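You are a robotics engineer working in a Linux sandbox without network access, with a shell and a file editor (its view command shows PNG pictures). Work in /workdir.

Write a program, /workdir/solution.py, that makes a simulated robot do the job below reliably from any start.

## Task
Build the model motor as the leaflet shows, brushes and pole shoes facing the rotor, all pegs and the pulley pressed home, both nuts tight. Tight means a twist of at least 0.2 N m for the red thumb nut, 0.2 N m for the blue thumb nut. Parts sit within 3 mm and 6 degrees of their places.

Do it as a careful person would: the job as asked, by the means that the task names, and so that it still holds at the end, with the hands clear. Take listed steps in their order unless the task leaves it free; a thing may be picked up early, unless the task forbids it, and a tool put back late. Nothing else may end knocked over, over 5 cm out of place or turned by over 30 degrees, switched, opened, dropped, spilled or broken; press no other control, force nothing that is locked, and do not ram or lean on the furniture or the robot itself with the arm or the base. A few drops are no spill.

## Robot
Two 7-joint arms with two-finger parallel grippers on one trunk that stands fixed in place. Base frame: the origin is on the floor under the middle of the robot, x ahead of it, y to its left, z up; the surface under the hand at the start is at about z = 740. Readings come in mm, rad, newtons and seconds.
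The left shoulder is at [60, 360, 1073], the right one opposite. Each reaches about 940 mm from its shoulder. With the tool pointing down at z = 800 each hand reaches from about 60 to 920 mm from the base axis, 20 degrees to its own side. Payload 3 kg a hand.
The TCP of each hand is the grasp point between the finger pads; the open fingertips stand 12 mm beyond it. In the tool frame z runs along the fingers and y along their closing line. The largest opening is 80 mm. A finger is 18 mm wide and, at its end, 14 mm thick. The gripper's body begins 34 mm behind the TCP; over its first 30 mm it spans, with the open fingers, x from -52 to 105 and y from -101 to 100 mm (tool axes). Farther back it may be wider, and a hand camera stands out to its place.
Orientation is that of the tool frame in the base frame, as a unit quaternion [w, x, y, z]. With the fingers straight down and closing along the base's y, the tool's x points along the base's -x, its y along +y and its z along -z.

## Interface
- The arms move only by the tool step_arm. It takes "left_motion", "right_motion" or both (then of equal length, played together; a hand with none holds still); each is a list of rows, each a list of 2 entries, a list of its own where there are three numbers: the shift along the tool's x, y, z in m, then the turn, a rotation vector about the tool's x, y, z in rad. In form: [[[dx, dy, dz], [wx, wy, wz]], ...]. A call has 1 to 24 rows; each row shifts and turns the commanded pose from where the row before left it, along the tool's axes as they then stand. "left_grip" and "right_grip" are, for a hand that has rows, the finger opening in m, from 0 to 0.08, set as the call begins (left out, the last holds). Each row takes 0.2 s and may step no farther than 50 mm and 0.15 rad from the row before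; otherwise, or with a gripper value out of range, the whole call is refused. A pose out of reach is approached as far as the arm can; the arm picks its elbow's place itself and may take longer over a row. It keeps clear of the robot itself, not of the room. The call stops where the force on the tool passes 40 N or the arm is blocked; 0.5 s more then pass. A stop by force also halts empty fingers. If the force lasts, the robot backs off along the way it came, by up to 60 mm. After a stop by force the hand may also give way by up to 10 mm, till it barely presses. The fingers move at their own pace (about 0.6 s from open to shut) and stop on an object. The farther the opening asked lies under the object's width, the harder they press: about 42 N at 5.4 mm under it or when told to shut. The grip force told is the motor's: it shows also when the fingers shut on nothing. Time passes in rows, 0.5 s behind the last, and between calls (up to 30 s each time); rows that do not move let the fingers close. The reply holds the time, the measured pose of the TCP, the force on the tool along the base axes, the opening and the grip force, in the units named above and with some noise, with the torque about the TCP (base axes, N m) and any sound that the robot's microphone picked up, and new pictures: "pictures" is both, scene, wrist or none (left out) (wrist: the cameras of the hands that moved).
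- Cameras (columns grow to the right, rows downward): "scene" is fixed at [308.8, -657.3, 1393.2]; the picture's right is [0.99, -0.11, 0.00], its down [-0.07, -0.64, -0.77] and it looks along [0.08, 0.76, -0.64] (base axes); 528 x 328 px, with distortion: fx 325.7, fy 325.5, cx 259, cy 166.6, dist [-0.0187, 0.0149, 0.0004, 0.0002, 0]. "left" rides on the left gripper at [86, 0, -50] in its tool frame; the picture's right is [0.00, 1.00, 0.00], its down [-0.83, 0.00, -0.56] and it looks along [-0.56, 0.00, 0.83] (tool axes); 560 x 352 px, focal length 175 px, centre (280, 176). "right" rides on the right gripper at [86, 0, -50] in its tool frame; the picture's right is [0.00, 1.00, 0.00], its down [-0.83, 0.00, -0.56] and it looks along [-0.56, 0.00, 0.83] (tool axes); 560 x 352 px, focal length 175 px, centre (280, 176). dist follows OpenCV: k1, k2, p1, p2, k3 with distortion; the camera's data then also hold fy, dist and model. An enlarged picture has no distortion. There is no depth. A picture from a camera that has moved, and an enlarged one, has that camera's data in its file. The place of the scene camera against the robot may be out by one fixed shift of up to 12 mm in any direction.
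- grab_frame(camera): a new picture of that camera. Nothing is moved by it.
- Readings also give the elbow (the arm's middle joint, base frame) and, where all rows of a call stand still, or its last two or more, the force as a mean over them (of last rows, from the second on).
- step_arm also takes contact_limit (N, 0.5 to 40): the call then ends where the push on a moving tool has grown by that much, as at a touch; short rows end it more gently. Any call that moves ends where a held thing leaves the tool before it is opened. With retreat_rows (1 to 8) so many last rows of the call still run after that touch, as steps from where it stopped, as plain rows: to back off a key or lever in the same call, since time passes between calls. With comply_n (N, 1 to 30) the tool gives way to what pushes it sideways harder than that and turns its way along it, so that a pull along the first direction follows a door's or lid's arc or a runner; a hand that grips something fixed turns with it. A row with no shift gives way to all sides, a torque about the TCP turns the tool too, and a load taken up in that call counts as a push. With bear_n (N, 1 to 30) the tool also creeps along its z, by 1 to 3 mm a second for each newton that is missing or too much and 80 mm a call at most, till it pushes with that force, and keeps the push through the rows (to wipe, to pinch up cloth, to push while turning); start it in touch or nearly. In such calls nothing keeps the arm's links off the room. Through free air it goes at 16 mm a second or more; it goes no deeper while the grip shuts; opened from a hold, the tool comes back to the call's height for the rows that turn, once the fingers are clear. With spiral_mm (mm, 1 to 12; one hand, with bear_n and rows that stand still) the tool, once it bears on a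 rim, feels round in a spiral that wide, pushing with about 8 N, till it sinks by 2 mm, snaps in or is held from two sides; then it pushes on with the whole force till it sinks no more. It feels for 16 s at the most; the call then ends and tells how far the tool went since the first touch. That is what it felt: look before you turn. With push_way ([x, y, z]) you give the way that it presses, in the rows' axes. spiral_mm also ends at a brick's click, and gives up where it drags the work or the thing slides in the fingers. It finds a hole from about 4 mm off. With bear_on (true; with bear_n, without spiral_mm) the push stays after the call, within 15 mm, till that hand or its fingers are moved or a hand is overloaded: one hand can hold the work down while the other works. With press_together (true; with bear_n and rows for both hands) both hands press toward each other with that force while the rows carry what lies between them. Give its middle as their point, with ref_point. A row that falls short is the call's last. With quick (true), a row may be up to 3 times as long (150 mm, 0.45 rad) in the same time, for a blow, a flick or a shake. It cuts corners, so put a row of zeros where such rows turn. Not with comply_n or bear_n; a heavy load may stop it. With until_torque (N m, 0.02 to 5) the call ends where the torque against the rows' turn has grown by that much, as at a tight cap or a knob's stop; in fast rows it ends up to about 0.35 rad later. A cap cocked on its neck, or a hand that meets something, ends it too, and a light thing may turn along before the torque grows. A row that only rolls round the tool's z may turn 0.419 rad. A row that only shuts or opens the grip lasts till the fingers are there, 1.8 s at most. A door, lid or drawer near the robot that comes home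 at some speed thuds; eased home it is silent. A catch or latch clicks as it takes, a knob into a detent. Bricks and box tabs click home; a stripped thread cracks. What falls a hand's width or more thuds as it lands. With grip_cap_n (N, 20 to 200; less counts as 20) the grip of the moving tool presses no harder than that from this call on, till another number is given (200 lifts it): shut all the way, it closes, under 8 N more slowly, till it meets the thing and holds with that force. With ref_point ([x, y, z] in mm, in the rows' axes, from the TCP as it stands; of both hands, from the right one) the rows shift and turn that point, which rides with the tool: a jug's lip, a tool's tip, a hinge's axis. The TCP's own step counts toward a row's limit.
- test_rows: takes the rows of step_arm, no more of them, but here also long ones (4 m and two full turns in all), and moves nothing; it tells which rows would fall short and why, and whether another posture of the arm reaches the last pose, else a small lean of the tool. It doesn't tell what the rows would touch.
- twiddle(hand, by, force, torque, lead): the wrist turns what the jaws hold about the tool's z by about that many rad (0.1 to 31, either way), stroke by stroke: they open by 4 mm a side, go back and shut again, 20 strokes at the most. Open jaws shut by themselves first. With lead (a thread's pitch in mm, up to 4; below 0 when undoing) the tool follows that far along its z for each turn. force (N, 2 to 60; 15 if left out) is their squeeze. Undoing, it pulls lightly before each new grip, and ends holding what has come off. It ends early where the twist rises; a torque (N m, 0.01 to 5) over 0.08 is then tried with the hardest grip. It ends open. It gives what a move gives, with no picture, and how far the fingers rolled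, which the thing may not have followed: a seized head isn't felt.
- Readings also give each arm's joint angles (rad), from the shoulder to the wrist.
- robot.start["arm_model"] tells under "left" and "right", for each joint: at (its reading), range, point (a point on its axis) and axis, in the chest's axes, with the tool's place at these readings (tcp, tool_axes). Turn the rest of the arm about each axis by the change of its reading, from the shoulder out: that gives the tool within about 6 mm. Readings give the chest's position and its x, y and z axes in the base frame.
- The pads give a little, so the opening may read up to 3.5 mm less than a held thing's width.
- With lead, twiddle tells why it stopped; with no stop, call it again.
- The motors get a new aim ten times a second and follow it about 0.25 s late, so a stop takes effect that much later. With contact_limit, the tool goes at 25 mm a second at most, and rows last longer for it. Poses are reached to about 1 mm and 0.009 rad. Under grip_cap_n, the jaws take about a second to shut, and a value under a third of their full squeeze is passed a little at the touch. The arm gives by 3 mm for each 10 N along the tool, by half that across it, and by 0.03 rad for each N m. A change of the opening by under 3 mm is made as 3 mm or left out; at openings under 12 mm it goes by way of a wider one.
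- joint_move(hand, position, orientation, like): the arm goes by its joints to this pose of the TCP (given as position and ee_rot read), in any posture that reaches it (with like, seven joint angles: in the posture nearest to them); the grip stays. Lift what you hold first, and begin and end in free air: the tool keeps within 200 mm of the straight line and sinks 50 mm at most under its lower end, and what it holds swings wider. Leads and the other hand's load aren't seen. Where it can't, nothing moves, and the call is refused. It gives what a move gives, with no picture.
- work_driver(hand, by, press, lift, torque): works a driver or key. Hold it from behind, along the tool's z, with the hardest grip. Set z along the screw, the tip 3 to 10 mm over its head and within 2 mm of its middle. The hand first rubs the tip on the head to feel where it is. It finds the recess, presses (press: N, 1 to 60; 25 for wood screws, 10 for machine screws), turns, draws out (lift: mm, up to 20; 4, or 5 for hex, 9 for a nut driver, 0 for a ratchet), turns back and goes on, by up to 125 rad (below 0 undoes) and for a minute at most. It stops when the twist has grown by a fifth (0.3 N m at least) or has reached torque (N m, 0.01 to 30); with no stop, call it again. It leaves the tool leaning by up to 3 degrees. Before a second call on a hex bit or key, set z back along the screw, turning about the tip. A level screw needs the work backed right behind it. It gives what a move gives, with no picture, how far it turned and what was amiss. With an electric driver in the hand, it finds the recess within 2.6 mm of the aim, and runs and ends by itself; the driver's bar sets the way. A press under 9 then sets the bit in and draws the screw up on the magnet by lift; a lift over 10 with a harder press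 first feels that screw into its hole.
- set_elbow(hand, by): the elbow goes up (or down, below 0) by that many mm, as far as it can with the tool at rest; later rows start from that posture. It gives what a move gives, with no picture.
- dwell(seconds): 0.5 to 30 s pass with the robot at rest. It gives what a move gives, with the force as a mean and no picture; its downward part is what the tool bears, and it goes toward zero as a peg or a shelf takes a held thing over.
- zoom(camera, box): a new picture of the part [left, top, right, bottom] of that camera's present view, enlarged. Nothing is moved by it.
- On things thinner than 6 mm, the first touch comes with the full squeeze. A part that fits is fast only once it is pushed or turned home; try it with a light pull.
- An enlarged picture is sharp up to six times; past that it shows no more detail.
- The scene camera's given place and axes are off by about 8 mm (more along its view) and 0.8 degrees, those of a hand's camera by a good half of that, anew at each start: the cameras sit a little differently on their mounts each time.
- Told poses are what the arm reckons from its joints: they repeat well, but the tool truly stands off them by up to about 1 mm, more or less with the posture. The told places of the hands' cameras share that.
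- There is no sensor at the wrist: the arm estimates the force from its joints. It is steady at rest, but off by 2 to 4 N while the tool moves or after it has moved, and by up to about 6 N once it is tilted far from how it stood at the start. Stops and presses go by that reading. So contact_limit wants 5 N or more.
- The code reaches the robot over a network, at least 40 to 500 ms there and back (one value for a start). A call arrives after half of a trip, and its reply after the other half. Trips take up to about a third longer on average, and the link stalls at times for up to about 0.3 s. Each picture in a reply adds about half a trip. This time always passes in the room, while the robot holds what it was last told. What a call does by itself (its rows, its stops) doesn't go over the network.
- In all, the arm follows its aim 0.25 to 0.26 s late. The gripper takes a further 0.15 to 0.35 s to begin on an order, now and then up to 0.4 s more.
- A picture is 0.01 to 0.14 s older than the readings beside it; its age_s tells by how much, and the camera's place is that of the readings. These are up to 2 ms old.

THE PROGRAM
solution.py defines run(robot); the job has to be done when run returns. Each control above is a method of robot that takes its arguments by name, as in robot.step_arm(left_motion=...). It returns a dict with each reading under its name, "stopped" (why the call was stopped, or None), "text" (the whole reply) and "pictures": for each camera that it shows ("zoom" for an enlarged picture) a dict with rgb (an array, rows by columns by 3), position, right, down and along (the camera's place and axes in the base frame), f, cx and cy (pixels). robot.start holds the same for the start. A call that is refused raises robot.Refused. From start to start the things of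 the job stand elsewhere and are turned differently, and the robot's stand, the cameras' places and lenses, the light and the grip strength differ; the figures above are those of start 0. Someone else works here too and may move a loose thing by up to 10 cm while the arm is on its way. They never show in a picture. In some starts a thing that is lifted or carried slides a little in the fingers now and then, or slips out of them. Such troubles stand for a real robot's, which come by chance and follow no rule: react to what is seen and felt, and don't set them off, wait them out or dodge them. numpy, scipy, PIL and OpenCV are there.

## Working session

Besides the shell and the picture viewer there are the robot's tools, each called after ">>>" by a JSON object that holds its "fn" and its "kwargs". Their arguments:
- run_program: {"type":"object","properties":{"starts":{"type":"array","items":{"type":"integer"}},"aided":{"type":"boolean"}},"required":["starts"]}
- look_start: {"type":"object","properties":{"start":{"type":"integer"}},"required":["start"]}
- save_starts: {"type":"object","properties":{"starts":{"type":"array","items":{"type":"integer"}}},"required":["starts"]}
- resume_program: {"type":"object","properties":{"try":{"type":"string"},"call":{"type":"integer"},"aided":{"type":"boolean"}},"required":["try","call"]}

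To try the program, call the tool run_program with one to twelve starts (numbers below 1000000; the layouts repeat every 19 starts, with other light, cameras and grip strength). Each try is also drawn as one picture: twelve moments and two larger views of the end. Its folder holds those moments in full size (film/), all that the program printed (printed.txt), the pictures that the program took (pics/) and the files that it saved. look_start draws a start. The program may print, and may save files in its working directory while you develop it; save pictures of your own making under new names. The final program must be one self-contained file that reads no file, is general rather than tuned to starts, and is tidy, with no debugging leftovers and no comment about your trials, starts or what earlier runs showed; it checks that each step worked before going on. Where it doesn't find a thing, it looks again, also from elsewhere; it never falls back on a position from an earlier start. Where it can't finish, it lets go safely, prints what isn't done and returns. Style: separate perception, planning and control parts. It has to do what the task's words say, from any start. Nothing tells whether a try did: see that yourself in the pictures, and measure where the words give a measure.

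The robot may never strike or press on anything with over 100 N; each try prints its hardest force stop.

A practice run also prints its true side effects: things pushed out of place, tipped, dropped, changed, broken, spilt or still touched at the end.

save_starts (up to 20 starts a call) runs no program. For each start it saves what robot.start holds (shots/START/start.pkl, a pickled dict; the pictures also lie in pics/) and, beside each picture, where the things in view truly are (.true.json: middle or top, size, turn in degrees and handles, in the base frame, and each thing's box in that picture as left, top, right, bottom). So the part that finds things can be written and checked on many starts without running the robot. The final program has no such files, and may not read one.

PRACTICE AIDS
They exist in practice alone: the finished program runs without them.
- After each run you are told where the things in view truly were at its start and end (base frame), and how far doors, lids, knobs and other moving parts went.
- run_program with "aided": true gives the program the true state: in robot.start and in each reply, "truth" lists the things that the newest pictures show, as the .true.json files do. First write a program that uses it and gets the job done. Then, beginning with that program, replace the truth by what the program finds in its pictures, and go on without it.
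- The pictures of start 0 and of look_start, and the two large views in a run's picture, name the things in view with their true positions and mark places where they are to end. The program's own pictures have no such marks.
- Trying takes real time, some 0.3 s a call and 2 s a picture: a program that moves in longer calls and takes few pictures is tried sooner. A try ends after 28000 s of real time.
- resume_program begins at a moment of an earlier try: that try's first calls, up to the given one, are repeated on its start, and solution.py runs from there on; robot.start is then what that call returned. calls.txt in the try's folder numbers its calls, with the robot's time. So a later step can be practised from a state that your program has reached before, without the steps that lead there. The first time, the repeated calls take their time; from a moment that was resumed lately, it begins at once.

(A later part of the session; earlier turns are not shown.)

```bash
cd /workdir; wc -l src/*.py dev/*.py; cat src/a_geometry.py src/b_kit.py
```

```text
  212 src/a_geometry.py
  239 src/b_kit.py
  175 src/c_vision.py
  270 src/d_search.py
   77 src/e_kinematics.py
  372 src/f_planner.py
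  101 src/g_arm.py
    8 dev/build.py
   55 dev/cal1.py
   26 dev/cal2.py
   11 dev/cal3.py
   24 dev/common.py
   20 dev/dbg.py
   38 dev/det.py
   33 dev/dims.py
   38 dev/explore.py
   18 dev/kin.py
   28 dev/pl.py
   15 dev/sv.py
    8 dev/tile.py
    7 dev/truth.py
   53 dev/x1.py
   37 dev/x2.py
   28 dev/xlib.py
 1893 total
"""Builds the model motor of the leaflet with two arms.

The file has five parts: geometry, the kit's shapes, perception, planning and control;
the job's steps follow at the end. Lengths are in mm, angles in rad unless named degrees.
Poses are 4 x 4 matrices; a_b or a "in" b means the pose of a in the frame of b.
"""
import functools
import itertools
from dataclasses import dataclass, field

import cv2
import numpy as np
from scipy.optimize import least_squares
from scipy.spatial import ConvexHull
from scipy.spatial.transform import Rotation

# ======================================================================================
# Geometry
# ======================================================================================

UP = np.array([0.0, 0.0, 1.0])


def pose(position=(0, 0, 0), rotation=None):
    out = np.eye(4)
    out[:3, 3] = position
    if rotation is not None:
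        out[:3, :3] = rotation
    return out


def shift(x=0.0, y=0.0, z=0.0):
    return pose((x, y, z))


def rotation_of(vector):
    return cv2.Rodrigues(np.asarray(vector, float))[0]


def vector_of(rotation):
    return Rotation.from_matrix(rotation).as_rotvec()


def turn(axis, degrees):
    return pose(rotation=rotation_of(np.eye(3)["xyz".index(axis)] * np.radians(degrees)))


def twist(six):
    """The pose made of a shift (first three) and a rotation vector (last three)."""
    return pose(six[:3], rotation_of(six[3:]))


def inverse(frame):
    return pose(-frame[:3, :3].T @ frame[:3, 3], frame[:3, :3].T)


def carry(frame, points):
    return np.asarray(points, float) @ frame[:3, :3].T + frame[:3, 3]


def unit(vectors):
    vectors = np.asarray(vectors, float)
    return vectors / np.maximum(np.linalg.norm(vectors, axis=-1, keepdims=True), 1e-12)


def frame_from(position, y_axis, z_axis):
    z_axis = unit(z_axis)
    x_axis = unit(np.cross(y_axis, z_axis))
    return pose(position, np.column_stack([x_axis, np.cross(z_axis, x_axis), z_axis]))


def gap(a, b):
    """Distance (mm) and angle (degrees) between two poses."""
    cosine = (np.sum(a[:3, :3] * b[:3, :3]) - 1) / 2
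    return np.linalg.norm(a[:3, 3] - b[:3, 3]), np.degrees(np.arccos(np.clip(cosine, -1, 1)))


def between(a, b, share):
    swing = vector_of(a[:3, :3].T @ b[:3, :3])
    return pose(a[:3, 3] + share * (b[:3, 3] - a[:3, 3]), a[:3, :3] @ rotation_of(share * swing))


def heading(vector):
    return np.degrees(np.arctan2(vector[1], vector[0]))


def wrap(degrees):
    return (degrees + 180.0) % 360.0 - 180.0


class Solid:
    """A convex body of one colour, kept as corners, planes and edges."""

    def __init__(self, corners, colour, outline=True):
        self.corners = np.asarray(corners, float)
        self.colour = colour
        self.outline = outline
        hull = ConvexHull(self.corners)
        self.planes, face = np.unique(np.round(hull.equations, 5) + 0.0, axis=0, return_inverse=True)
        self.triangles = self.corners[hull.simplices]
        self.triangle_normals = hull.equations[:, :3]
        self.edges = []
        for i, k in itertools.product(range(len(face)), range(3)):
            j = hull.neighbors[i, k]
            if i < j and face[i] != face[j]:
                ends = self.corners[np.delete(hull.simplices[i], k)]
                self.edges.append((*ends, hull.equations[i, :3], hull.equations[j, :3]))

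    def depth(self, points):
        """How far the points lie outside (negative: inside)."""
        return (points @ self.planes[:, :3].T + self.planes[:, 3]).max(axis=-1)

    def blocks(self, points, eye):
        """Whether the solid lies between each point and the eye."""
        start = points @ self.planes[:, :3].T + self.planes[:, 3] + 0.15
        slope = (eye - points) @ self.planes[:, :3].T
        cross = -start / np.where(np.abs(slope) < 1e-9, 1e-9, slope)
        enter = np.where(slope < 0, cross, 0.0).max(axis=1)
        leave = np.where(slope >= 0, cross, 1.0).min(axis=1)
        return np.maximum(enter, 0.0) < np.minimum(leave, 1.0)


def box(xs, ys, zs, colour, outline=True):
    return Solid(list(itertools.product(xs, ys, zs)), colour, outline)


def lathe(profile, colour, at=np.eye(4), sides=24):
    """A convex body turned about z from (radius, z) pairs."""
    angles = np.arange(sides) * 2 * np.pi / sides
    corners = [(r * np.cos(a), r * np.sin(a), z) for r, z in profile for a in angles]
    return Solid(carry(at, corners), colour)


def circle(centre, radius, facing=1, at=np.eye(4), sides=16):
    """The strokes of a circle drawn on a face that looks along +z or -z."""
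    angles = np.arange(sides + 1) * 2 * np.pi / sides
    radius /= np.cos(np.pi / sides)
    points = carry(at, centre + radius * np.column_stack([np.cos(angles), np.sin(angles), 0 * angles]))
    return [(a, b, facing * at[:3, 2]) for a, b in zip(points, points[1:])]


def rectangle(centre, half_x, half_y):
    points = [np.add(centre, (i * half_x, j * half_y, 0)) for i, j in ((1, 1), (-1, 1), (-1, -1), (1, -1), (1, 1))]
    return [(a, b, UP) for a, b in zip(points, points[1:])]


class Shape:
    """Solids and strokes drawn on them, sampled along the edges and over the surface."""

    CREASE = np.cos(np.radians(40))

    def __init__(self, solids, strokes=(), spacing=1.5):
        self.solids = solids
        self.colours = list(dict.fromkeys(solid.colour for solid in solids))
        self.corners = np.vstack([solid.corners for solid in solids])
        self.middle = (self.corners.min(axis=0) + self.corners.max(axis=0)) / 2
        self.radius = np.linalg.norm(self.corners - self.middle, axis=1).max()
        self._sample_edges(strokes, spacing)
        self._sample_surface(2 * spacing)

    def _sample_edges(self, strokes, spacing):
        edges = [(*edge, edge[2] @ edge[3] < self.CREASE, 1 + self.colours.index(solid.colour))
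                 for solid in self.solids if solid.outline for edge in solid.edges]
        edges += [(a, b, normal, normal, True, 0) for a, b, normal in strokes]
        rows = []
        for a, b, one, other, sharp, group in edges:
            length = np.linalg.norm(b - a)
            count = max(1, round(length / spacing))
            for k in range(count):
                rows.append([*(a + (k + 0.5) / count * (b - a)), *unit(b - a), *one, *other, sharp,
                             min(length / count / spacing, 1.0), group])
        rows = np.array(rows)
        bare = [self.depth(rows[:, :3] + 0.3 * unit(rows[:, k:k + 3] + 0.3 * rows[:, j:j + 3])) > 0.02
                for k, j in ((6, 9), (9, 6))]
        rows = rows[bare[0] & bare[1]]
        self.edge_points, self.edge_tangents = rows[:, 0:3], rows[:, 3:6]
        self.edge_faces = rows[:, 6:12].reshape(-1, 2, 3)
        self.edge_sharp, self.edge_weights, self.edge_groups = rows[:, 12] > 0, rows[:, 13], rows[:, 14].astype(int)

    def _sample_surface(self, spacing):
        random = np.random.default_rng(0)
        points, normals, colours = [], [], []
        for solid in self.solids:
            a, b, c = solid.triangles.transpose(1, 0, 2)
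            areas = np.linalg.norm(np.cross(b - a, c - a), axis=1) / 2
            count = int(areas.sum() / spacing ** 2) + 1
            picks = np.searchsorted(np.cumsum(areas), (np.arange(count) + 0.5) * areas.sum() / count)
            points.append(np.einsum("nk,nkd->nd", random.dirichlet((1, 1, 1), count), solid.triangles[picks]))
            normals.append(solid.triangle_normals[picks])
            colours += [solid.colour] * count
        points, normals = np.vstack(points), np.vstack(normals)
        outside = self.depth(points + 0.3 * normals) > 0.05
        self.skin_points, self.skin_normals = points[outside], normals[outside]
        self.skin_colours = np.array(colours)[outside]
        self.cloud = np.vstack([self.skin_points, self.edge_points[self.edge_sharp][::2]])

    def depth(self, points):
        return np.min([solid.depth(points) for solid in self.solids], axis=0)

    def blocks(self, points, eye):
        return np.any([solid.blocks(points, eye) for solid in self.solids], axis=0)

    def edges_seen_from(self, eye):
        """Indices of the creases and contours that show from a point in the shape's frame."""
        front = np.einsum("nkd,nd->nk", self.edge_faces, eye - self.edge_points) > 0
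        index = np.flatnonzero(np.where(self.edge_sharp, front.any(axis=1), front[:, 0] != front[:, 1]))
        return index[~self.blocks(self.edge_points[index], eye)]

    def skin_seen_from(self, eye):
        facing = np.sum(self.skin_normals * unit(eye - self.skin_points), axis=1)
        index = np.flatnonzero(facing > 0.25)
        return index[~self.blocks(self.skin_points[index], eye)]


# ======================================================================================
# The kit. Every part is described as it stands in the finished motor: z up, x along the
# rotor towards the pulley, the origin in the middle of the face that it sits on.
# ======================================================================================

TABLE = 740.0
AXIS_HEIGHT = 35.5
ALONG_X = turn("y", 90)


def peg(x, y, length):
    return lathe([(2, 0), (2, 1.6 - length), (0.8, -length)], "metal", shift(x, y), sides=12)


def post_shape(colour):
    solids = [box((-7, 7), (-24, 24), (0, 27), colour), box((-7, 7), (-8.3, 8.3), (27, 31.3), "brass")]
    strokes = [(np.array([x, y, 27.0]), np.array([x, 8.3 * np.sign(y), 27]), unit([x, 0, 0]))
               for x in (-7, 7) for y in (-24, 24)]
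    cheek = [(4.5, 31.3), (8.3, 31.3), (8.3, 41), (6.6, 41), (4.5, 38.4)]
    for side in (-1, 1):
        solids += [box((-7, 7), (8.3 * side, 24 * side), (27, 41), colour), peg(0, 15 * side, 14),
                   Solid([(x, y * side, z) for x in (-7, 7) for y, z in cheek], "brass")]
        strokes += circle(np.array([0, 15 * side, 41]), 4.0)
    return Shape(solids, strokes)


def cap_shape(colour):
    return Shape([box((-6.7, 6.7), (-23.7, 23.7), (0.3, 14.7), colour), peg(0, -15, 10), peg(0, 15, 10)])


def brush_shape(colour):
    return Shape([box((-6.75, 6.75), (-12.75, 12.75), (0.25, 47.75), colour), peg(0, -7, 14), peg(0, 7, 14),
                  box((-4, 4), (13, 19), (32, 40), "brass"), box((-3, 3), (19, 23.3), (33, 39), "black")])


def shoe_shape(colour):
    lip = [[(11, 38), (11, 56), (13.5, 56), (13.5, 46)], [(13.5, 46), (13.5, 56), (19, 56), (19, 53.5)]]
    solids = [box((-18, 18), (-11, 11), (0, 56), colour), peg(-9.5, 0, 14), peg(9.5, 0, 14),
              lathe([(7.9, 56), (7.9, 82.5), (6.5, 84)], "iron"),
              lathe([(2.8, 84), (2.8, 102), (2, 103)], "metal", sides=12)]
    solids += [Solid([(x, y, z) for x in (-18, 18) for y, z in piece], colour, outline=False) for piece in lip]
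    rim = [(11, 38), (13.5, 46), (19, 53.5), (19, 56), (11, 56)]
    strokes = [(np.array([x, *a]), np.array([x, *b]), unit([x, 0, 0])) for x in (-18, 18) for a, b in zip(rim, rim[1:])]
    strokes += [(np.array([-18, 19, 56.0]), np.array([18, 19, 56.0]), facing) for facing in (UP, unit([0, 1, -0.5]))]
    return Shape(solids, strokes)


def rotor_shape():
    def drum(profile, colour):
        return lathe(profile, colour, ALONG_X)

    return Shape([drum([(20, -10), (20, 30)], "iron"), drum([(3, -87), (4, -86), (4, 85), (3, 86)], "metal"),
                  drum([(7, -66), (7, -61)], "brass"), drum([(7, 45), (7, 50)], "brass"),
                  drum([(8.8, -50), (8.8, -26)], "copper"),
                  drum([(12, -18), (16.3, -15.3), (18, -13), (18, -10)], "copper"),
                  drum([(18, 30), (18, 33), (16.3, 35.3), (12, 38)], "copper")])


def pulley_shape():
    profiles = [[(17, -8), (17, -6), (13, -2)], [(13, -2), (13, 2)], [(13, 2), (17, 6), (17, 8)]]
    return Shape([lathe(profile, "orange", ALONG_X, sides=32) for profile in profiles],
                 circle(np.array([0, 0, -8.0]), 5.1, -1, ALONG_X))


def coil_shape():
    return Shape([lathe([(18.5, 0), (18.5, 2)], "black", sides=32), lathe([(17, 2), (17, 25)], "copper", sides=32),
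                  lathe([(18.5, 25), (18.5, 27)], "black", sides=32)],
                 circle(np.array([0, 0, 27.0]), 8.5) + circle(np.zeros(3), 8.5, -1))


def bridge_shape():
    holes = [circle(np.array([0, y, z]), 3.8, facing) for y in (-33, 33) for z, facing in ((10, 1), (0, -1))]
    return Shape([box((-12, 12), (-47, 47), (0, 10), "metal")], sum(holes, []))


def nut_shape(colour):
    return Shape([lathe([(12.7, 4), (12.7, 14)], colour, sides=32), lathe([(7, 0), (7, 4)], colour, sides=16)],
                 circle(np.array([0, 0, 14.0]), 3.1) + circle(np.zeros(3), 3.1, -1))


SOCKETS = [(x, y * side, 0.0) for x, y in ((-74, 15), (58, 15), (-38, 26), (-38, 40), (0.5, 33), (19.5, 33))
           for side in (-1, 1)]


def base_shape():
    strokes = [stroke for socket in SOCKETS for stroke in circle(np.array(socket), 2.6)]
    for x, y, half_x, half_y in ((-74, 0, 8.5, 25.5), (58, 0, 8.5, 25.5), (-38, -33, 9, 15), (-38, 33, 9, 15),
                                 (10, -33, 20, 13), (10, 33, 20, 13)):
        strokes += rectangle((x, y, 0), half_x, half_y) + rectangle((x, y, 0), half_x - 1.6, half_y - 1.6)
    return Shape([box((-95, 95), (-65, 65), (-22, 0), "grey")], strokes, spacing=2.5)


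def holder_shape():
    return Shape([box((-56, 56), (-70, 70), (0, 20), "wood")], spacing=2.5)


def leaflet_foot_shape():
    """The lowest row of the leaflet's pictures on its sloping stand; x points to the stand's back."""
    slope = turn("y", -60)
    lines = [((s, -201), (s, 201)) for s in (13.3, 100.4)] + [((6, -210), (6, 210))]
    lines += [((13.3, y), (100.4, y)) for y in (-210, -201, -101, 0, 101, 201, 210)]
    strokes = [(carry(slope, (*a, 0)), carry(slope, (*b, 0)), slope[:3, 2]) for a, b in lines]
    strip = [(x, y, z) for x, z in ((3, 5.2), (52, 90), (52, 5.2)) for y in (-210, 210)]
    return Shape([Solid(strip, "white", outline=False)], strokes, spacing=4)


def leaflet_shape():
    return Shape([Solid([(x, y, z) for x, z in ((0, 0), (153, 265), (196, 0)) for y in (-210, 210)], "white")], spacing=4)


def rotor_rest_shape():
    """In the frame of the rotor that lies on it."""
    return Shape([box((-85, 90), (-22, 22), (-30, -24), "wood")]
                 + [box((x - 5, x + 5), (side * 4.5, side * 13.5), (-24, 3), "wood") for x in (-74, 58) for side in (-1, 1)],
                 spacing=2.5)


def pulley_rest_shape():
    """In the frame of the pulley that stands on it."""
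    return Shape([box((-24, 24), (-24, 24), (-22, -12), "wood")], spacing=2.5)


X, Y, Z = np.eye(3)
HALF_TURN = [np.eye(4), turn("z", 180)]


def round_about(axis, step=15):
    return [turn(axis, degrees) for degrees in range(0, 360, step)]


@dataclass(eq=False)
class Thing:
    """Something on the table, and where it is believed to be.

    rests: the ways it usually lies, as (its axis that points up, height of its lowest point).
    twins: the turns that leave it looking the same.
    """
    name: str
    shape: Shape
    rests: list
    twins: list
    frame: np.ndarray = None

    @property
    def body(self):
        return self.shape, self.frame

    @property
    def middle(self):
        return carry(self.frame, self.shape.middle)

    @property
    def corners(self):
        return carry(self.frame, self.shape.corners)


@dataclass(eq=False)
class Part(Thing):
    """A part of the motor.

    seat: its pose on the base. travel: how far it slides home along way, once it has entered.
    fit: "pressed", "loose" or "screwed". pinches: (point, closing axis, width) where jaws can hold it.
    """
    seat: np.ndarray = None
    travel: float = 0.0
    fit: str = "pressed"
    pinches: list = field(default_factory=list)
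    way: np.ndarray = field(default_factory=lambda: -Z)
    mounted: bool = False


def motor_parts():
    """The parts in the order of the leaflet."""
    flat = [(X, 0), (-X, 0)]

    def post(colour, x):
        pinches = [((0, 0, z), Y, 48) for z in (8, 15, 22, 29, 35)]
        pinches += [((0, y, z), X, 14) for y in (-15, 0, 15) for z in (9, 20)] + [((0, 15, 33), X, 14), ((0, -15, 33), X, 14)]
        return Part(f"{colour} post", post_shape(colour), flat[:1], HALF_TURN, None, shift(x), 14, "pressed", pinches)

    def cap(colour, x):
        pinches = [((0, 0, 7.5), Y, 47.5), ((0, 0, 7.5), Z, 14.5)] + [((0, y, 7.5), X, 13.5) for y in (-14, 0, 14)]
        return Part(f"{colour} cap", cap_shape(colour), flat[:1], HALF_TURN, None, shift(x, 0, 41), 10, "pressed", pinches)

    def brush(colour, side):
        pinches = [((0, 0, z), Y, 25.5) for z in (8, 14, 20)] + [((0, 0, z), X, 13.5) for z in (10, 25, 40)]
        seat = shift(-38, 33 * side) @ turn("z", 90 + 90 * side)
        return Part(f"{colour} brush holder", brush_shape(colour), flat, [np.eye(4)], None, seat, 14, "pressed", pinches)

    def shoe(colour, side):
        pinches = [((0, 0, z), X, 36) for z in (10, 22, 34, 46)] + [((0, 0, z), Y, 22) for z in (12, 26)]
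        pinches += [((0, 0, 72), turn("z", degrees)[:3, 0], 15.8) for degrees in (0, 45, 90, 135)]
        rests = [(Y, 0), (unit([0, -1, 0.145]), 0)]
        seat = shift(10, 33 * side) @ turn("z", 90 + 90 * side)
        return Part(f"{colour} pole shoe", shoe_shape(colour), rests, [np.eye(4)], None, seat, 14, "pressed", pinches)

    def coil(name, side):
        twins = [flip @ spin for flip in (np.eye(4), shift(z=27) @ turn("x", 180)) for spin in round_about("z")]
        pinches = [((0, 0, 13.5), Y, 37), ((0, 0, 13.5), Z, 27)]
        return Part(name, coil_shape(), [(Z, 0)], twins, None, shift(10, 33 * side, 56), 28, "loose", pinches)

    def nut(colour, side):
        return Part(f"{colour} nut", nut_shape(colour), [(Z, 0)], round_about("z"), None, shift(10, 33 * side, 94),
                    9, "screwed", [((0, 0, 9), Y, 25.5)])

    rotor = Part("rotor", rotor_shape(), [(Z, 10)], round_about("x"), None, shift(z=AXIS_HEIGHT), 10, "loose",
                 [((10, 0, 0), Y, 40)])
    pulley = Part("pulley", pulley_shape(), [(Z, 5)], round_about("x"), None, shift(82, 0, AXIS_HEIGHT), 12, "pressed",
                  [((0, 0, 0), Y, 34), ((0, 0, 5), X, 16)], -X)
    twins = [flip @ spin for flip in (np.eye(4), shift(z=10) @ turn("x", 180)) for spin in HALF_TURN]
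    bridge = Part("bridge", bridge_shape(), [(Z, 0)], twins, None, shift(10, 0, 84), 19, "loose",
                  [((0, y, 5), X, 24) for y in (0, -14, 14, -28, 28, -40, 40)] + [((0, 0, 5), Z, 10)])
    return [post("black", -74), post("white", 58), rotor, cap("black", -74), cap("white", 58), pulley,
            brush("yellow", -1), brush("green", 1), shoe("red", -1), shoe("blue", 1),
            coil("first coil", 1), coil("second coil", -1), bridge, nut("red", -1), nut("blue", 1)]


# The hand as boxes (x, y and z ranges) in the tool frame: body, rear block, camera, its rod, wrist.
HAND_BODY = [(-20, 20, -101, 101, -48, -34), (-26, 26, -102, 102, -70, -48), (-32, 32, -102, 102, -150, -70),
             (-52, -20, -17, 17, -82, -45), (70, 108, -17, 17, -84, -46), (25, 75, -8, 8, -104, -66),
             (-46, 46, -46, 46, -215, -105)]
FINGER = [(-9, 9, 0, 15, -7, 12), (-10, 10, 9, 21, -16, -7), (-11, 11, 12, 27.5, -34, -16)]


def finger_boxes(opening):
    half = opening / 2
    return [(x0, x1, *sorted((side * (half + y0), side * (half + y1))), z0, z1)
            for side in (-1, 1) for x0, x1, y0, y1, z0, z1 in FINGER]


@functools.lru_cache(maxsize=None)
def hand_shape(opening, with_camera=True):
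    """The hand at a whole-numbered opening; without the camera it is what that camera sees of it."""
    boxes = np.array(finger_boxes(opening) + (HAND_BODY if with_camera else HAND_BODY[:3]), float)
    if not with_camera:
        boxes += (-1, 1) * 3
    return Shape([box(*b.reshape(3, 2), "hand") for b in boxes], spacing=4)
```

```bash
cd /workdir; cat src/e_kinematics.py src/f_planner.py
```

```text
# ======================================================================================
# Planning: the arms' reach, and the room that the hands need
# ======================================================================================

class Kinematics:
    """Forward and inverse kinematics of one arm in the base frame."""

    def __init__(self, model, chest):
        self.zero = np.array(model["at"])
        self.low, self.high = np.array(model["range"]).T
        self.points = carry(chest, model["point"])
        self.axes = unit(model["axis"]) @ chest[:3, :3].T
        self.tool = chest @ frame_from(model["tcp"], *model["tool_axes"][1:])
        self.cross = np.array([np.cross(np.eye(3), axis) for axis in self.axes])
        self.cross_twice = self.cross @ self.cross

    def forward(self, joints):
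        """The tool's pose, a point on each joint's axis, and the Jacobian (in m and rad)."""
        angles = (joints - self.zero)[:, None, None]
        turns = np.eye(3) + np.sin(angles) * self.cross + (1 - np.cos(angles)) * self.cross_twice
        rotation, offset = np.eye(3), np.zeros(3)
        points, axes = np.empty((7, 3)), np.empty((7, 3))
        for k in range(7):
            points[k], axes[k] = rotation @ self.points[k] + offset, rotation @ self.axes[k]
            rotation = rotation @ turns[k]
            offset = points[k] - rotation @ self.points[k]
        tool = pose(offset, rotation) @ self.tool
        return tool, points, np.vstack([np.cross(axes, tool[:3, 3] - points).T / 1000, axes.T])

    def limb(self, joints):
        """Points along the forearm and the wrist."""
        elbow, wrist, flange = self.forward(joints)[1][[3, 5, 6]]
        return np.vstack([np.linspace(elbow, wrist, 6), flange])

    def strain(self, joints):
        """Grows as joints near their ends, the elbow swings out or the arm stretches."""
        room = np.minimum(joints - self.low, self.high - joints)
        near_end = np.maximum(np.array([0.7, 0.6, 0.7, 0.35, 0.7, 0.5, 0.6]) - room, 0)
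        return 12 * np.sum(near_end ** 2) + 0.5 * joints[2] ** 2 + 4 * max(1.0 - joints[3], 0) ** 2

    def solve(self, target, seed, relax=False, rounds=40):
        """Joints that reach the target from a seed, or None; relax also lets the elbow find its ease."""
        joints = np.array(seed, float)
        for count in range(rounds):
            tool, _, jacobian = self.forward(joints)
            swing = cv2.Rodrigues(target[:3, :3] @ tool[:3, :3].T)[0][:, 0]
            error = np.r_[(target[:3, 3] - tool[:3, 3]) / 1000, swing]
            step = jacobian.T @ np.linalg.solve(jacobian @ jacobian.T + 1e-4 * np.eye(6), error)
            slide = 0.0
            if relax and count < rounds - 6:
                free = np.linalg.svd(jacobian)[2][-1]
                before, here, after = (self.strain(joints + step + k * free) for k in (-0.1, 0, 0.1))
                slide = np.clip(0.05 * (before - after) / max(before - 2 * here + after, 0.01), -0.25, 0.25)
                step = step + slide * free
            if np.abs(error).max() < 3e-4 and abs(slide) < 0.02:
                return joints
            joints = np.clip(joints + step / max(np.abs(step).max() / 0.5, 1), self.low + 0.03, self.high - 0.03)
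        return None

    def posture(self, target):
        """The most comfortable elbow-up posture for a pose, or None."""
        found = []
        for roll, wrist in ((0.0, -0.8), (0.9, -0.8), (-0.9, -0.8)):
            reach = target[:3, 3] - 100 * target[:3, 2] - self.points[0]
            seed = np.array([np.arctan2(reach[1], reach[0]) * np.sign(self.axes[0, 2]), 0.1, 0, 2.1, roll, 0.9, wrist])
            tool = self.forward(seed)[0]
            swing = rotation_of(np.cross(target[:3, 2], tool[:3, 2])) @ target[:3, :3]
            about = np.arctan2(swing[:, 0] @ tool[:3, 1], swing[:, 0] @ tool[:3, 0])
            seed[6] += about * np.sign(self.axes[6] @ self.tool[:3, 2])
            joints = self.solve(target, np.clip(seed, self.low + 0.1, self.high - 0.1), relax=True)
            if joints is not None:
                found.append(joints)
                if self.strain(joints) < 0.5:
                    break
        return min(found, key=self.strain, default=None)


BODY_MARGIN = 4.0
LIMB_RADIUS = 70.0
JAW_PLAY = 8.0
BOX_CORNERS = np.array(list(itertools.product((-1, 1), repeat=3)))


@functools.lru_cache(maxsize=None)
def hand_boxes(opening):
    """Middles and half sizes of the hand's boxes; the six of the fingers come first."""
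    ranges = np.vstack([finger_boxes(opening), np.add(HAND_BODY, (-BODY_MARGIN, BODY_MARGIN) * 3)]).reshape(-1, 3, 2)
    return ranges.mean(axis=2), np.diff(ranges, axis=2)[..., 0] / 2


def room_for(boxes, tool, points, enough=8.0):
    """The least distance from boxes in the tool's frame to the points, up to enough."""
    middles, halves = boxes
    local = (points - tool[:3, 3]) @ tool[:3, :3]
    local = local[local[:, 2] < (middles + halves)[:, 2].max() + enough]
    local = local[np.all(np.abs(local[:, :2]) < (np.abs(middles) + halves)[:, :2].max(axis=0) + enough, axis=1)]
    outside = np.maximum(np.abs(local[:, None] - middles) - halves, 0)
    return np.sqrt(np.einsum("nbd,nbd->nb", outside, outside).min(initial=enough ** 2))


def lowest_points(boxes, tool):
    middles, halves = boxes
    return tool[2, 3] + middles @ tool[2, :3] - halves @ np.abs(tool[2, :3])


def clears_table(tool, opening):
    heights = lowest_points(hand_boxes(opening), tool) - TABLE
    return heights[:6].min() > 1.2 and heights[6:].min() > 12


def hands_apart(one, others):
    """How far apart at least the two hands are, for one grasp and several others on the same part."""
    (middles, halves), relative = hand_boxes(one.opening), inverse(one.tool) @ np.array([g.tool for g in others])
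    other_middles, other_halves = np.array([hand_boxes(g.opening) for g in others]).transpose(1, 0, 2, 3)
    rotations = relative[:, :3, :3]
    offsets = (other_middles @ rotations.transpose(0, 2, 1) + relative[:, None, :3, 3])[:, None] - middles[:, None]
    along_one = np.abs(offsets) - halves[:, None] - (other_halves @ np.abs(rotations).transpose(0, 2, 1))[:, None]
    along_other = np.abs(offsets @ rotations[:, None]) - other_halves[:, None] - (halves @ np.abs(rotations))[:, :, None]
    return np.maximum(along_one, along_other).max(axis=3).min(axis=(1, 2))


def tilt_of(tool):
    return np.degrees(np.arccos(np.clip(-tool[2, 2], -1, 1)))


def cramp(room):
    """The cost of having little room."""
    return 3.0 * max(1 - room / 6, 0) ** 2


@dataclass(eq=False)
class Grasp:
    """The tool's pose in a part's frame. Grasps of one family differ only by a twin of the part."""
    tool: np.ndarray
    width: float
    contact: np.ndarray
    cost: float = 0.0
    family: int = -1

    @property
    def opening(self):
        return round(self.width + JAW_PLAY)

    def moved(self, before=np.eye(4), back=0.0):
        return Grasp(before @ self.tool @ shift(z=-back), self.width, carry(before, self.contact), self.cost, self.family)


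@functools.lru_cache(maxsize=None)
def grasps_of(part):
    """One grasp of each family: the pads lie well on the part, and the rest of the hand keeps off it."""
    pad = np.array([(x, 0, z) for x in (-7, -3.5, 0, 3.5, 7) for z in (-5, -1, 3, 7, 10.5)])
    shape, grasps = part.shape, []
    for point, axis, width in part.pinches:
        upright = frame_from(point, axis, X if abs(axis[2]) > 0.9 else Z)
        for degrees, back in itertools.product(range(0, 360, 15), (0, 3.5, 7, 10.5)):
            tool = upright @ turn("y", degrees) @ shift(z=-back)
            touching = np.all([shape.depth(carry(tool, pad + side * (width / 2 - 1.8) * Y)) < 0 for side in (-1, 1)], axis=0)
            if touching.sum() < 4 or pad[touching, 2].min() > 4:
                continue
            contact = pad[touching].mean(axis=0)
            cost = 2 * max(1 - touching.sum() / 16, 0) + np.linalg.norm(contact - (0, 0, 3)) / 10
            for flipped in (tool, tool @ turn("z", 180)):
                if all(room_for(hand_boxes(width + 3), flipped @ shift(z=-step), shape.cloud[::2]) > 0.8 for step in (0, 15)):
                    grasps.append(Grasp(flipped, width, carry(tool, contact), cost, len(grasps)))
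    return grasps


class Scene:
    """Where everything is believed to be."""

    def __init__(self):
        self.base = Thing("base", base_shape(), [(Z, 0)], [np.eye(4)])
        self.holders = [Thing("parts holder", holder_shape(), [(Z, 0)], HALF_TURN) for _ in range(2)]
        self.parts = motor_parts()
        self.fixtures = []

    def things(self, *without):
        things = [self.base, *self.holders, *self.fixtures, *self.parts]
        return [thing for thing in things if thing.frame is not None and thing not in without]

    def bodies(self, *without):
        return [thing.body for thing in self.things(*without)]

    def cloud(self, near, reach, *without):
        """Points on the things that come within reach of a place."""
        points = np.vstack([np.empty((0, 3))] + [carry(thing.frame, thing.shape.cloud) for thing in self.things(*without)
                                                 if np.linalg.norm(thing.middle - near) < reach + thing.shape.radius])
        return points[(points[:, 2] > TABLE + 1) & (np.linalg.norm(points - near, axis=1) < reach)]

    def loose(self, *without):
        return [part for part in self.parts if not part.mounted and part.frame is not None and part not in without]

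    def seat_of(self, part):
        return self.base.frame @ part.seat

    def move_base(self, frame):
        change = frame @ inverse(self.base.frame)
        for thing in [self.base] + [part for part in self.parts if part.mounted]:
            thing.frame = change @ thing.frame


@dataclass
class Stop:
    """A grasp of one arm on a part at one place."""
    side: str
    grasp: Grasp
    frame: np.ndarray
    joints: np.ndarray
    cost: float

    @property
    def tool(self):
        return self.frame @ self.grasp.tool


def cheapest(candidates, complete, patience=25):
    """The best completion of (cost so far, ...) candidates; complete gives (added cost, result) or None."""
    best_cost, best = np.inf, None
    for count, (cost, *rest) in enumerate(sorted(candidates, key=lambda candidate: candidate[0])):
        if cost > best_cost - 0.1 or count > (patience if best is not None else 8 * patience):
            break
        done = complete(*rest)
        if done is not None and cost + done[0] < best_cost:
            best_cost, best = cost + done[0], done[1]
    return best_cost, best


class Planner:
    """Chooses grasps, handovers, free spots and safe ways for the arms."""

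    HANDOVER_COST = 4.0

    def __init__(self, scene, kinematics):
        self.scene, self.kinematics = scene, kinematics
        self.postures = {}

    @staticmethod
    def other(side):
        return "left" if side == "right" else "right"

    def limb_is_clear(self, side, joints):
        limb = self.kinematics[side].limb(joints)
        return limb[:, 2].min() > TABLE + 60 + LIMB_RADIUS and all(
            thing.shape.depth(carry(inverse(thing.frame), limb)).min() > LIMB_RADIUS
            for thing in self.scene.fixtures if thing.corners[:, 2].max() > TABLE + 60)

    def posture(self, side, tool):
        """(strain, joints) of a sound posture that also lets the hand draw back and up, or None."""
        key = side, *np.round(tool[:3, 3] / 2), *np.round(tool[:3, :3].ravel(), 2)
        if key not in self.postures:
            kinematics, self.postures[key] = self.kinematics[side], None
            joints = kinematics.posture(tool) if np.linalg.norm(tool[:3, 3] - kinematics.points[0]) < 950 else None
            if joints is not None and self.limb_is_clear(side, joints):
                drawn = kinematics.solve(shift(z=40) @ tool @ shift(z=-70), joints)
                if drawn is not None:
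                    self.postures[key] = max(kinematics.strain(joints), 0.7 * kinematics.strain(drawn)), joints
        return self.postures[key]

    def stop(self, side, grasp, frame):
        posture = self.posture(side, frame @ grasp.tool)
        return None if posture is None or posture[0] > 6 else Stop(side, grasp, frame, posture[1], posture[0])

    def pick_options(self, part, *without):
        """(cost, grasp) for the ways of taking a part from where it lies."""
        options = []
        for twin, grasp in itertools.product(part.twins, grasps_of(part)):
            tool = part.frame @ twin @ grasp.tool
            if tilt_of(tool) < 46 and clears_table(tool, grasp.opening):
                lever = np.linalg.norm((part.frame @ twin)[:2, :3] @ (grasp.contact - part.shape.skin_points.mean(axis=0)))
                options.append((grasp.cost + (tilt_of(tool) / 25) ** 2 + lever / 20, grasp.moved(twin)))
        cloud = self.scene.cloud(part.middle, 250, part, *without)
        roomy = []
        for cost, grasp in sorted(options, key=lambda option: option[0]):
            room = min(room_for(hand_boxes(grasp.opening), part.frame @ grasp.tool @ shift(z=-back), cloud)
                       for back in (0, 14))
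            if room > 0.8:
                roomy.append((cost + cramp(room), grasp))
                if len(roomy) == 150:
                    break
        return roomy

    def placing_cost(self, part, grasp, seat, cloud, limit=36):
        """What it costs to bring a part home with this grasp, or None if the hand does not fit."""
        tool = seat @ grasp.tool
        if tilt_of(tool) > (limit / 4 if part.fit == "screwed" else limit) or not clears_table(tool, grasp.opening):
            return None
        on_the_way = (tool, pose(-part.travel * seat[:3, :3] @ part.way) @ tool, tool @ shift(z=-15))
        room = min(room_for(hand_boxes(grasp.opening), place, cloud) for place in on_the_way)
        lever = np.linalg.norm(np.cross(grasp.contact - part.shape.skin_points.mean(axis=0), part.way))
        return None if room < 0.8 else 1.5 * grasp.cost + (tilt_of(tool) / 18) ** 2 + lever / 10 + cramp(room)

    def place_options(self, part, *without):
        """(cost, grasp, seat) for the ways of bringing a part home."""
        seat = self.scene.seat_of(part)
        cloud = self.scene.cloud(seat[:3, 3], 250, part, *without)
        options = [(self.placing_cost(part, grasp.moved(twin), seat, cloud), grasp.moved(twin), seat)
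                   for twin, grasp in itertools.product(part.twins, grasps_of(part))
                   if (seat @ twin @ grasp.tool)[2, 2] < -0.8]
        return [option for option in options if option[0] is not None]

    def placing(self, part, side, grasp):
        """The best Stop at which an arm brings the part home as it holds it, or None."""
        seat = self.scene.seat_of(part)
        cloud = self.scene.cloud(seat[:3, 3], 250, part)
        costs = [(self.placing_cost(part, grasp.moved(twin), seat, cloud, 48), twin) for twin in part.twins]

        def complete(twin):
            stop = self.stop(side, grasp, seat @ twin)
            return stop and (stop.cost, stop)

        return cheapest([pair for pair in costs if pair[0] is not None], complete)[1]

    def meeting(self, part, side, giving, taking):
        """Stops of the giving and the taking arm at which they can both hold the part, or None."""
        grasps = {side: giving, self.other(side): taking}
        left, right = grasps["left"].tool[:3, 2], grasps["right"].tool[:3, 2]
        facing = left @ right < -0.8
        across = unit(right - left + 1e-3 * grasps["left"].tool[:3, 0])
        down = giving.tool[:3, 0] if left @ right < -0.99 else left + right
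        level = frame_from((0, 0, 0), across, across * (across @ down) - down)
        level = inverse(pose((giving.contact + taking.contact) / 2) @ level)
        base = self.scene.base.middle
        spots = [(np.clip(base[0], 430, 500), np.clip(base[1] + y, -130, 130)) for y in (-170, 170)]
        spots.sort(key=lambda spot: -abs(spot[1] - base[1]))
        rolls = range(-180, 180, 45) if facing else (-50, -25, 0, 25, 50)
        candidates = [((roll / 60) ** 2 * (not facing) + (yaw / 50) ** 2, turn("z", yaw) @ turn("y", roll) @ level)
                      for roll in rolls for yaw in (-35, 0, 35)]
        cloud = self.scene.cloud(np.r_[spots[0], TABLE + 100], 330, part)

        def complete(attitude):
            for height in (100, 130, 165, 210):
                frame = shift(*spots[0], TABLE + height) @ attitude
                if all(self.in_free_air(frame @ grasp.tool, self.boxes(grasp.opening, part, grasp), cloud)
                       for grasp in grasps.values()):
                    stops = [self.stop(name, grasp, frame) for name, grasp in grasps.items()]
                    if all(stops) and self.limbs_apart(*stops):
                        return stops[0].cost + stops[1].cost + height / 200, stops
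                    if height > 140:
                        break
            return None

        return cheapest(candidates, complete, 6)

    def limbs_apart(self, one, other):
        limbs = [self.kinematics[stop.side].limb(stop.joints) for stop in (one, other)]
        return np.linalg.norm(limbs[0][:, None] - limbs[1], axis=2).min() > 2 * LIMB_RADIUS + 15

    def takeovers(self, part, giving, places):
        """(cost, grasp on the part, the same grasp at its seat) for second hands that fit beside the first."""
        options = [(cost, grasp.moved(twin), grasp) for cost, grasp, _ in places for twin in part.twins]
        options = [option for option in options if option[1].tool[:3, 2] @ giving.tool[:3, 2] < 0.6][:600]
        rooms = np.full(len(options), 9.0)
        for first, second in ((0, 0), (0, 18), (0, 45), (18, 0), (45, 0)):
            live = np.flatnonzero(rooms > 1.5)
            if len(live):
                rooms[live] = np.minimum(rooms[live], hands_apart(
                    giving.moved(back=first), [options[k][1].moved(back=second) for k in live]))
        return [(cost + cramp(room), *rest) for (cost, *rest), room in zip(options, rooms) if room > 1.5]

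    def complete_handover(self, part, side, giving, taking, homing):
        seat = self.scene.seat_of(part)
        last = [self.stop(self.other(side), homing, seat)]
        if last[0] is None:
            return None
        cost, stops = self.meeting(part, side, giving, taking)
        return stops and (cost + last[0].cost, stops)

    def handover(self, part, side, giving):
        """Stops for passing a held part to the other hand so that it can bring it home, or None."""
        places = sorted(self.place_options(part), key=lambda option: option[0])[:120]
        return cheapest(self.takeovers(part, giving, places),
                        functools.partial(self.complete_handover, part, side, giving), 8)[1]

    def picking(self, part, *without):
        """The Stop at which to take a part so that it can be brought home, or None."""
        picks = self.pick_options(part, *without)
        places = sorted(self.place_options(part, *without), key=lambda option: option[0])
        families = {}
        for cost, grasp, seat in places:
            families.setdefault(grasp.family, []).append((cost, grasp, seat))

        def directly(side, grasp):
            first = self.stop(side, grasp, part.frame)
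            if first is None:
                return None

            def complete(homing, seat):
                last = self.stop(side, homing, seat)
                return last and (last.cost, last)

            options = families[grasp.family]
            return first.cost + cheapest(options, complete, 8)[0] - options[0][0], first

        def by_handover(side, grasp, taking, homing):
            first = self.stop(side, grasp, part.frame)
            rest = first and self.complete_handover(part, side, grasp, taking, homing)
            return rest and (first.cost + rest[0], first)

        sides = self.sides_for(part.middle)
        best = cheapest([(cost + families[grasp.family][0][0] + bias, side, grasp) for cost, grasp in picks
                         if grasp.family in families for bias, side in sides], directly)
        if picks and places and best[0] > min(cost for cost, _ in picks) + places[0][0] + self.HANDOVER_COST:
            pairs = [(cost + more + bias + self.HANDOVER_COST, side, grasp, taking, homing)
                     for cost, grasp in sorted(picks, key=lambda option: option[0])[:60]
                     for more, taking, homing in sorted(self.takeovers(part, grasp, places[:120]), key=lambda o: o[0])[:12]
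                     for bias, side in sides]
            best = min(best, cheapest(pairs, by_handover), key=lambda pair: pair[0])
        return best[1]

    @staticmethod
    def sides_for(point):
        """(cost, side) of the arms that may work at a point."""
        return [(max(-sign * point[1], 0) / 150, side) for side, sign in (("left", 1), ("right", -1))
                if sign * point[1] > -260]

    @staticmethod
    def boxes(opening, part=None, grasp=None):
        """The hand's boxes, with one more for a part that it holds."""
        middles, halves = hand_boxes(round(opening))
        if part is None:
            return middles, halves
        corners = carry(inverse(grasp.tool), part.shape.corners)
        low, high = corners.min(axis=0), corners.max(axis=0)
        return np.vstack([middles, (low + high) / 2]), np.vstack([halves, (high - low) / 2])

    @staticmethod
    def in_free_air(tool, boxes, cloud, margin=18.0):
        return lowest_points(boxes, tool).min() > TABLE + 45 and room_for(boxes, tool, cloud, margin) >= margin

    def way(self, side, joints, target, goal, boxes, cloud):
        """How far to rise before a move by the joints, and the raised end of it: (rise, pose, joints) or None."""
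        kinematics = self.kinematics[side]
        here = kinematics.forward(joints)[0]
        rises = sorted(itertools.product((0, 30, 65, 110, 170, 250), repeat=2), key=lambda pair: sum(pair) + max(pair))

        @functools.lru_cache(maxsize=None)
        def raised(at_end, rise):
            tool = shift(z=rise) @ (target if at_end else here)
            return kinematics.solve(tool, goal if at_end else joints) if self.in_free_air(tool, boxes, cloud) else None

        for first, last in rises:
            ends = raised(False, first), raised(True, last)
            if ends[0] is not None and ends[1] is not None and all(
                    self.in_free_air(shift(z=-8) @ kinematics.forward(step)[0], boxes, cloud) and self.limb_is_clear(side, step)
                    for step in np.linspace(*ends, 14)[1:-1]):
                return first, shift(z=last) @ target, ends[1]
        return None
```

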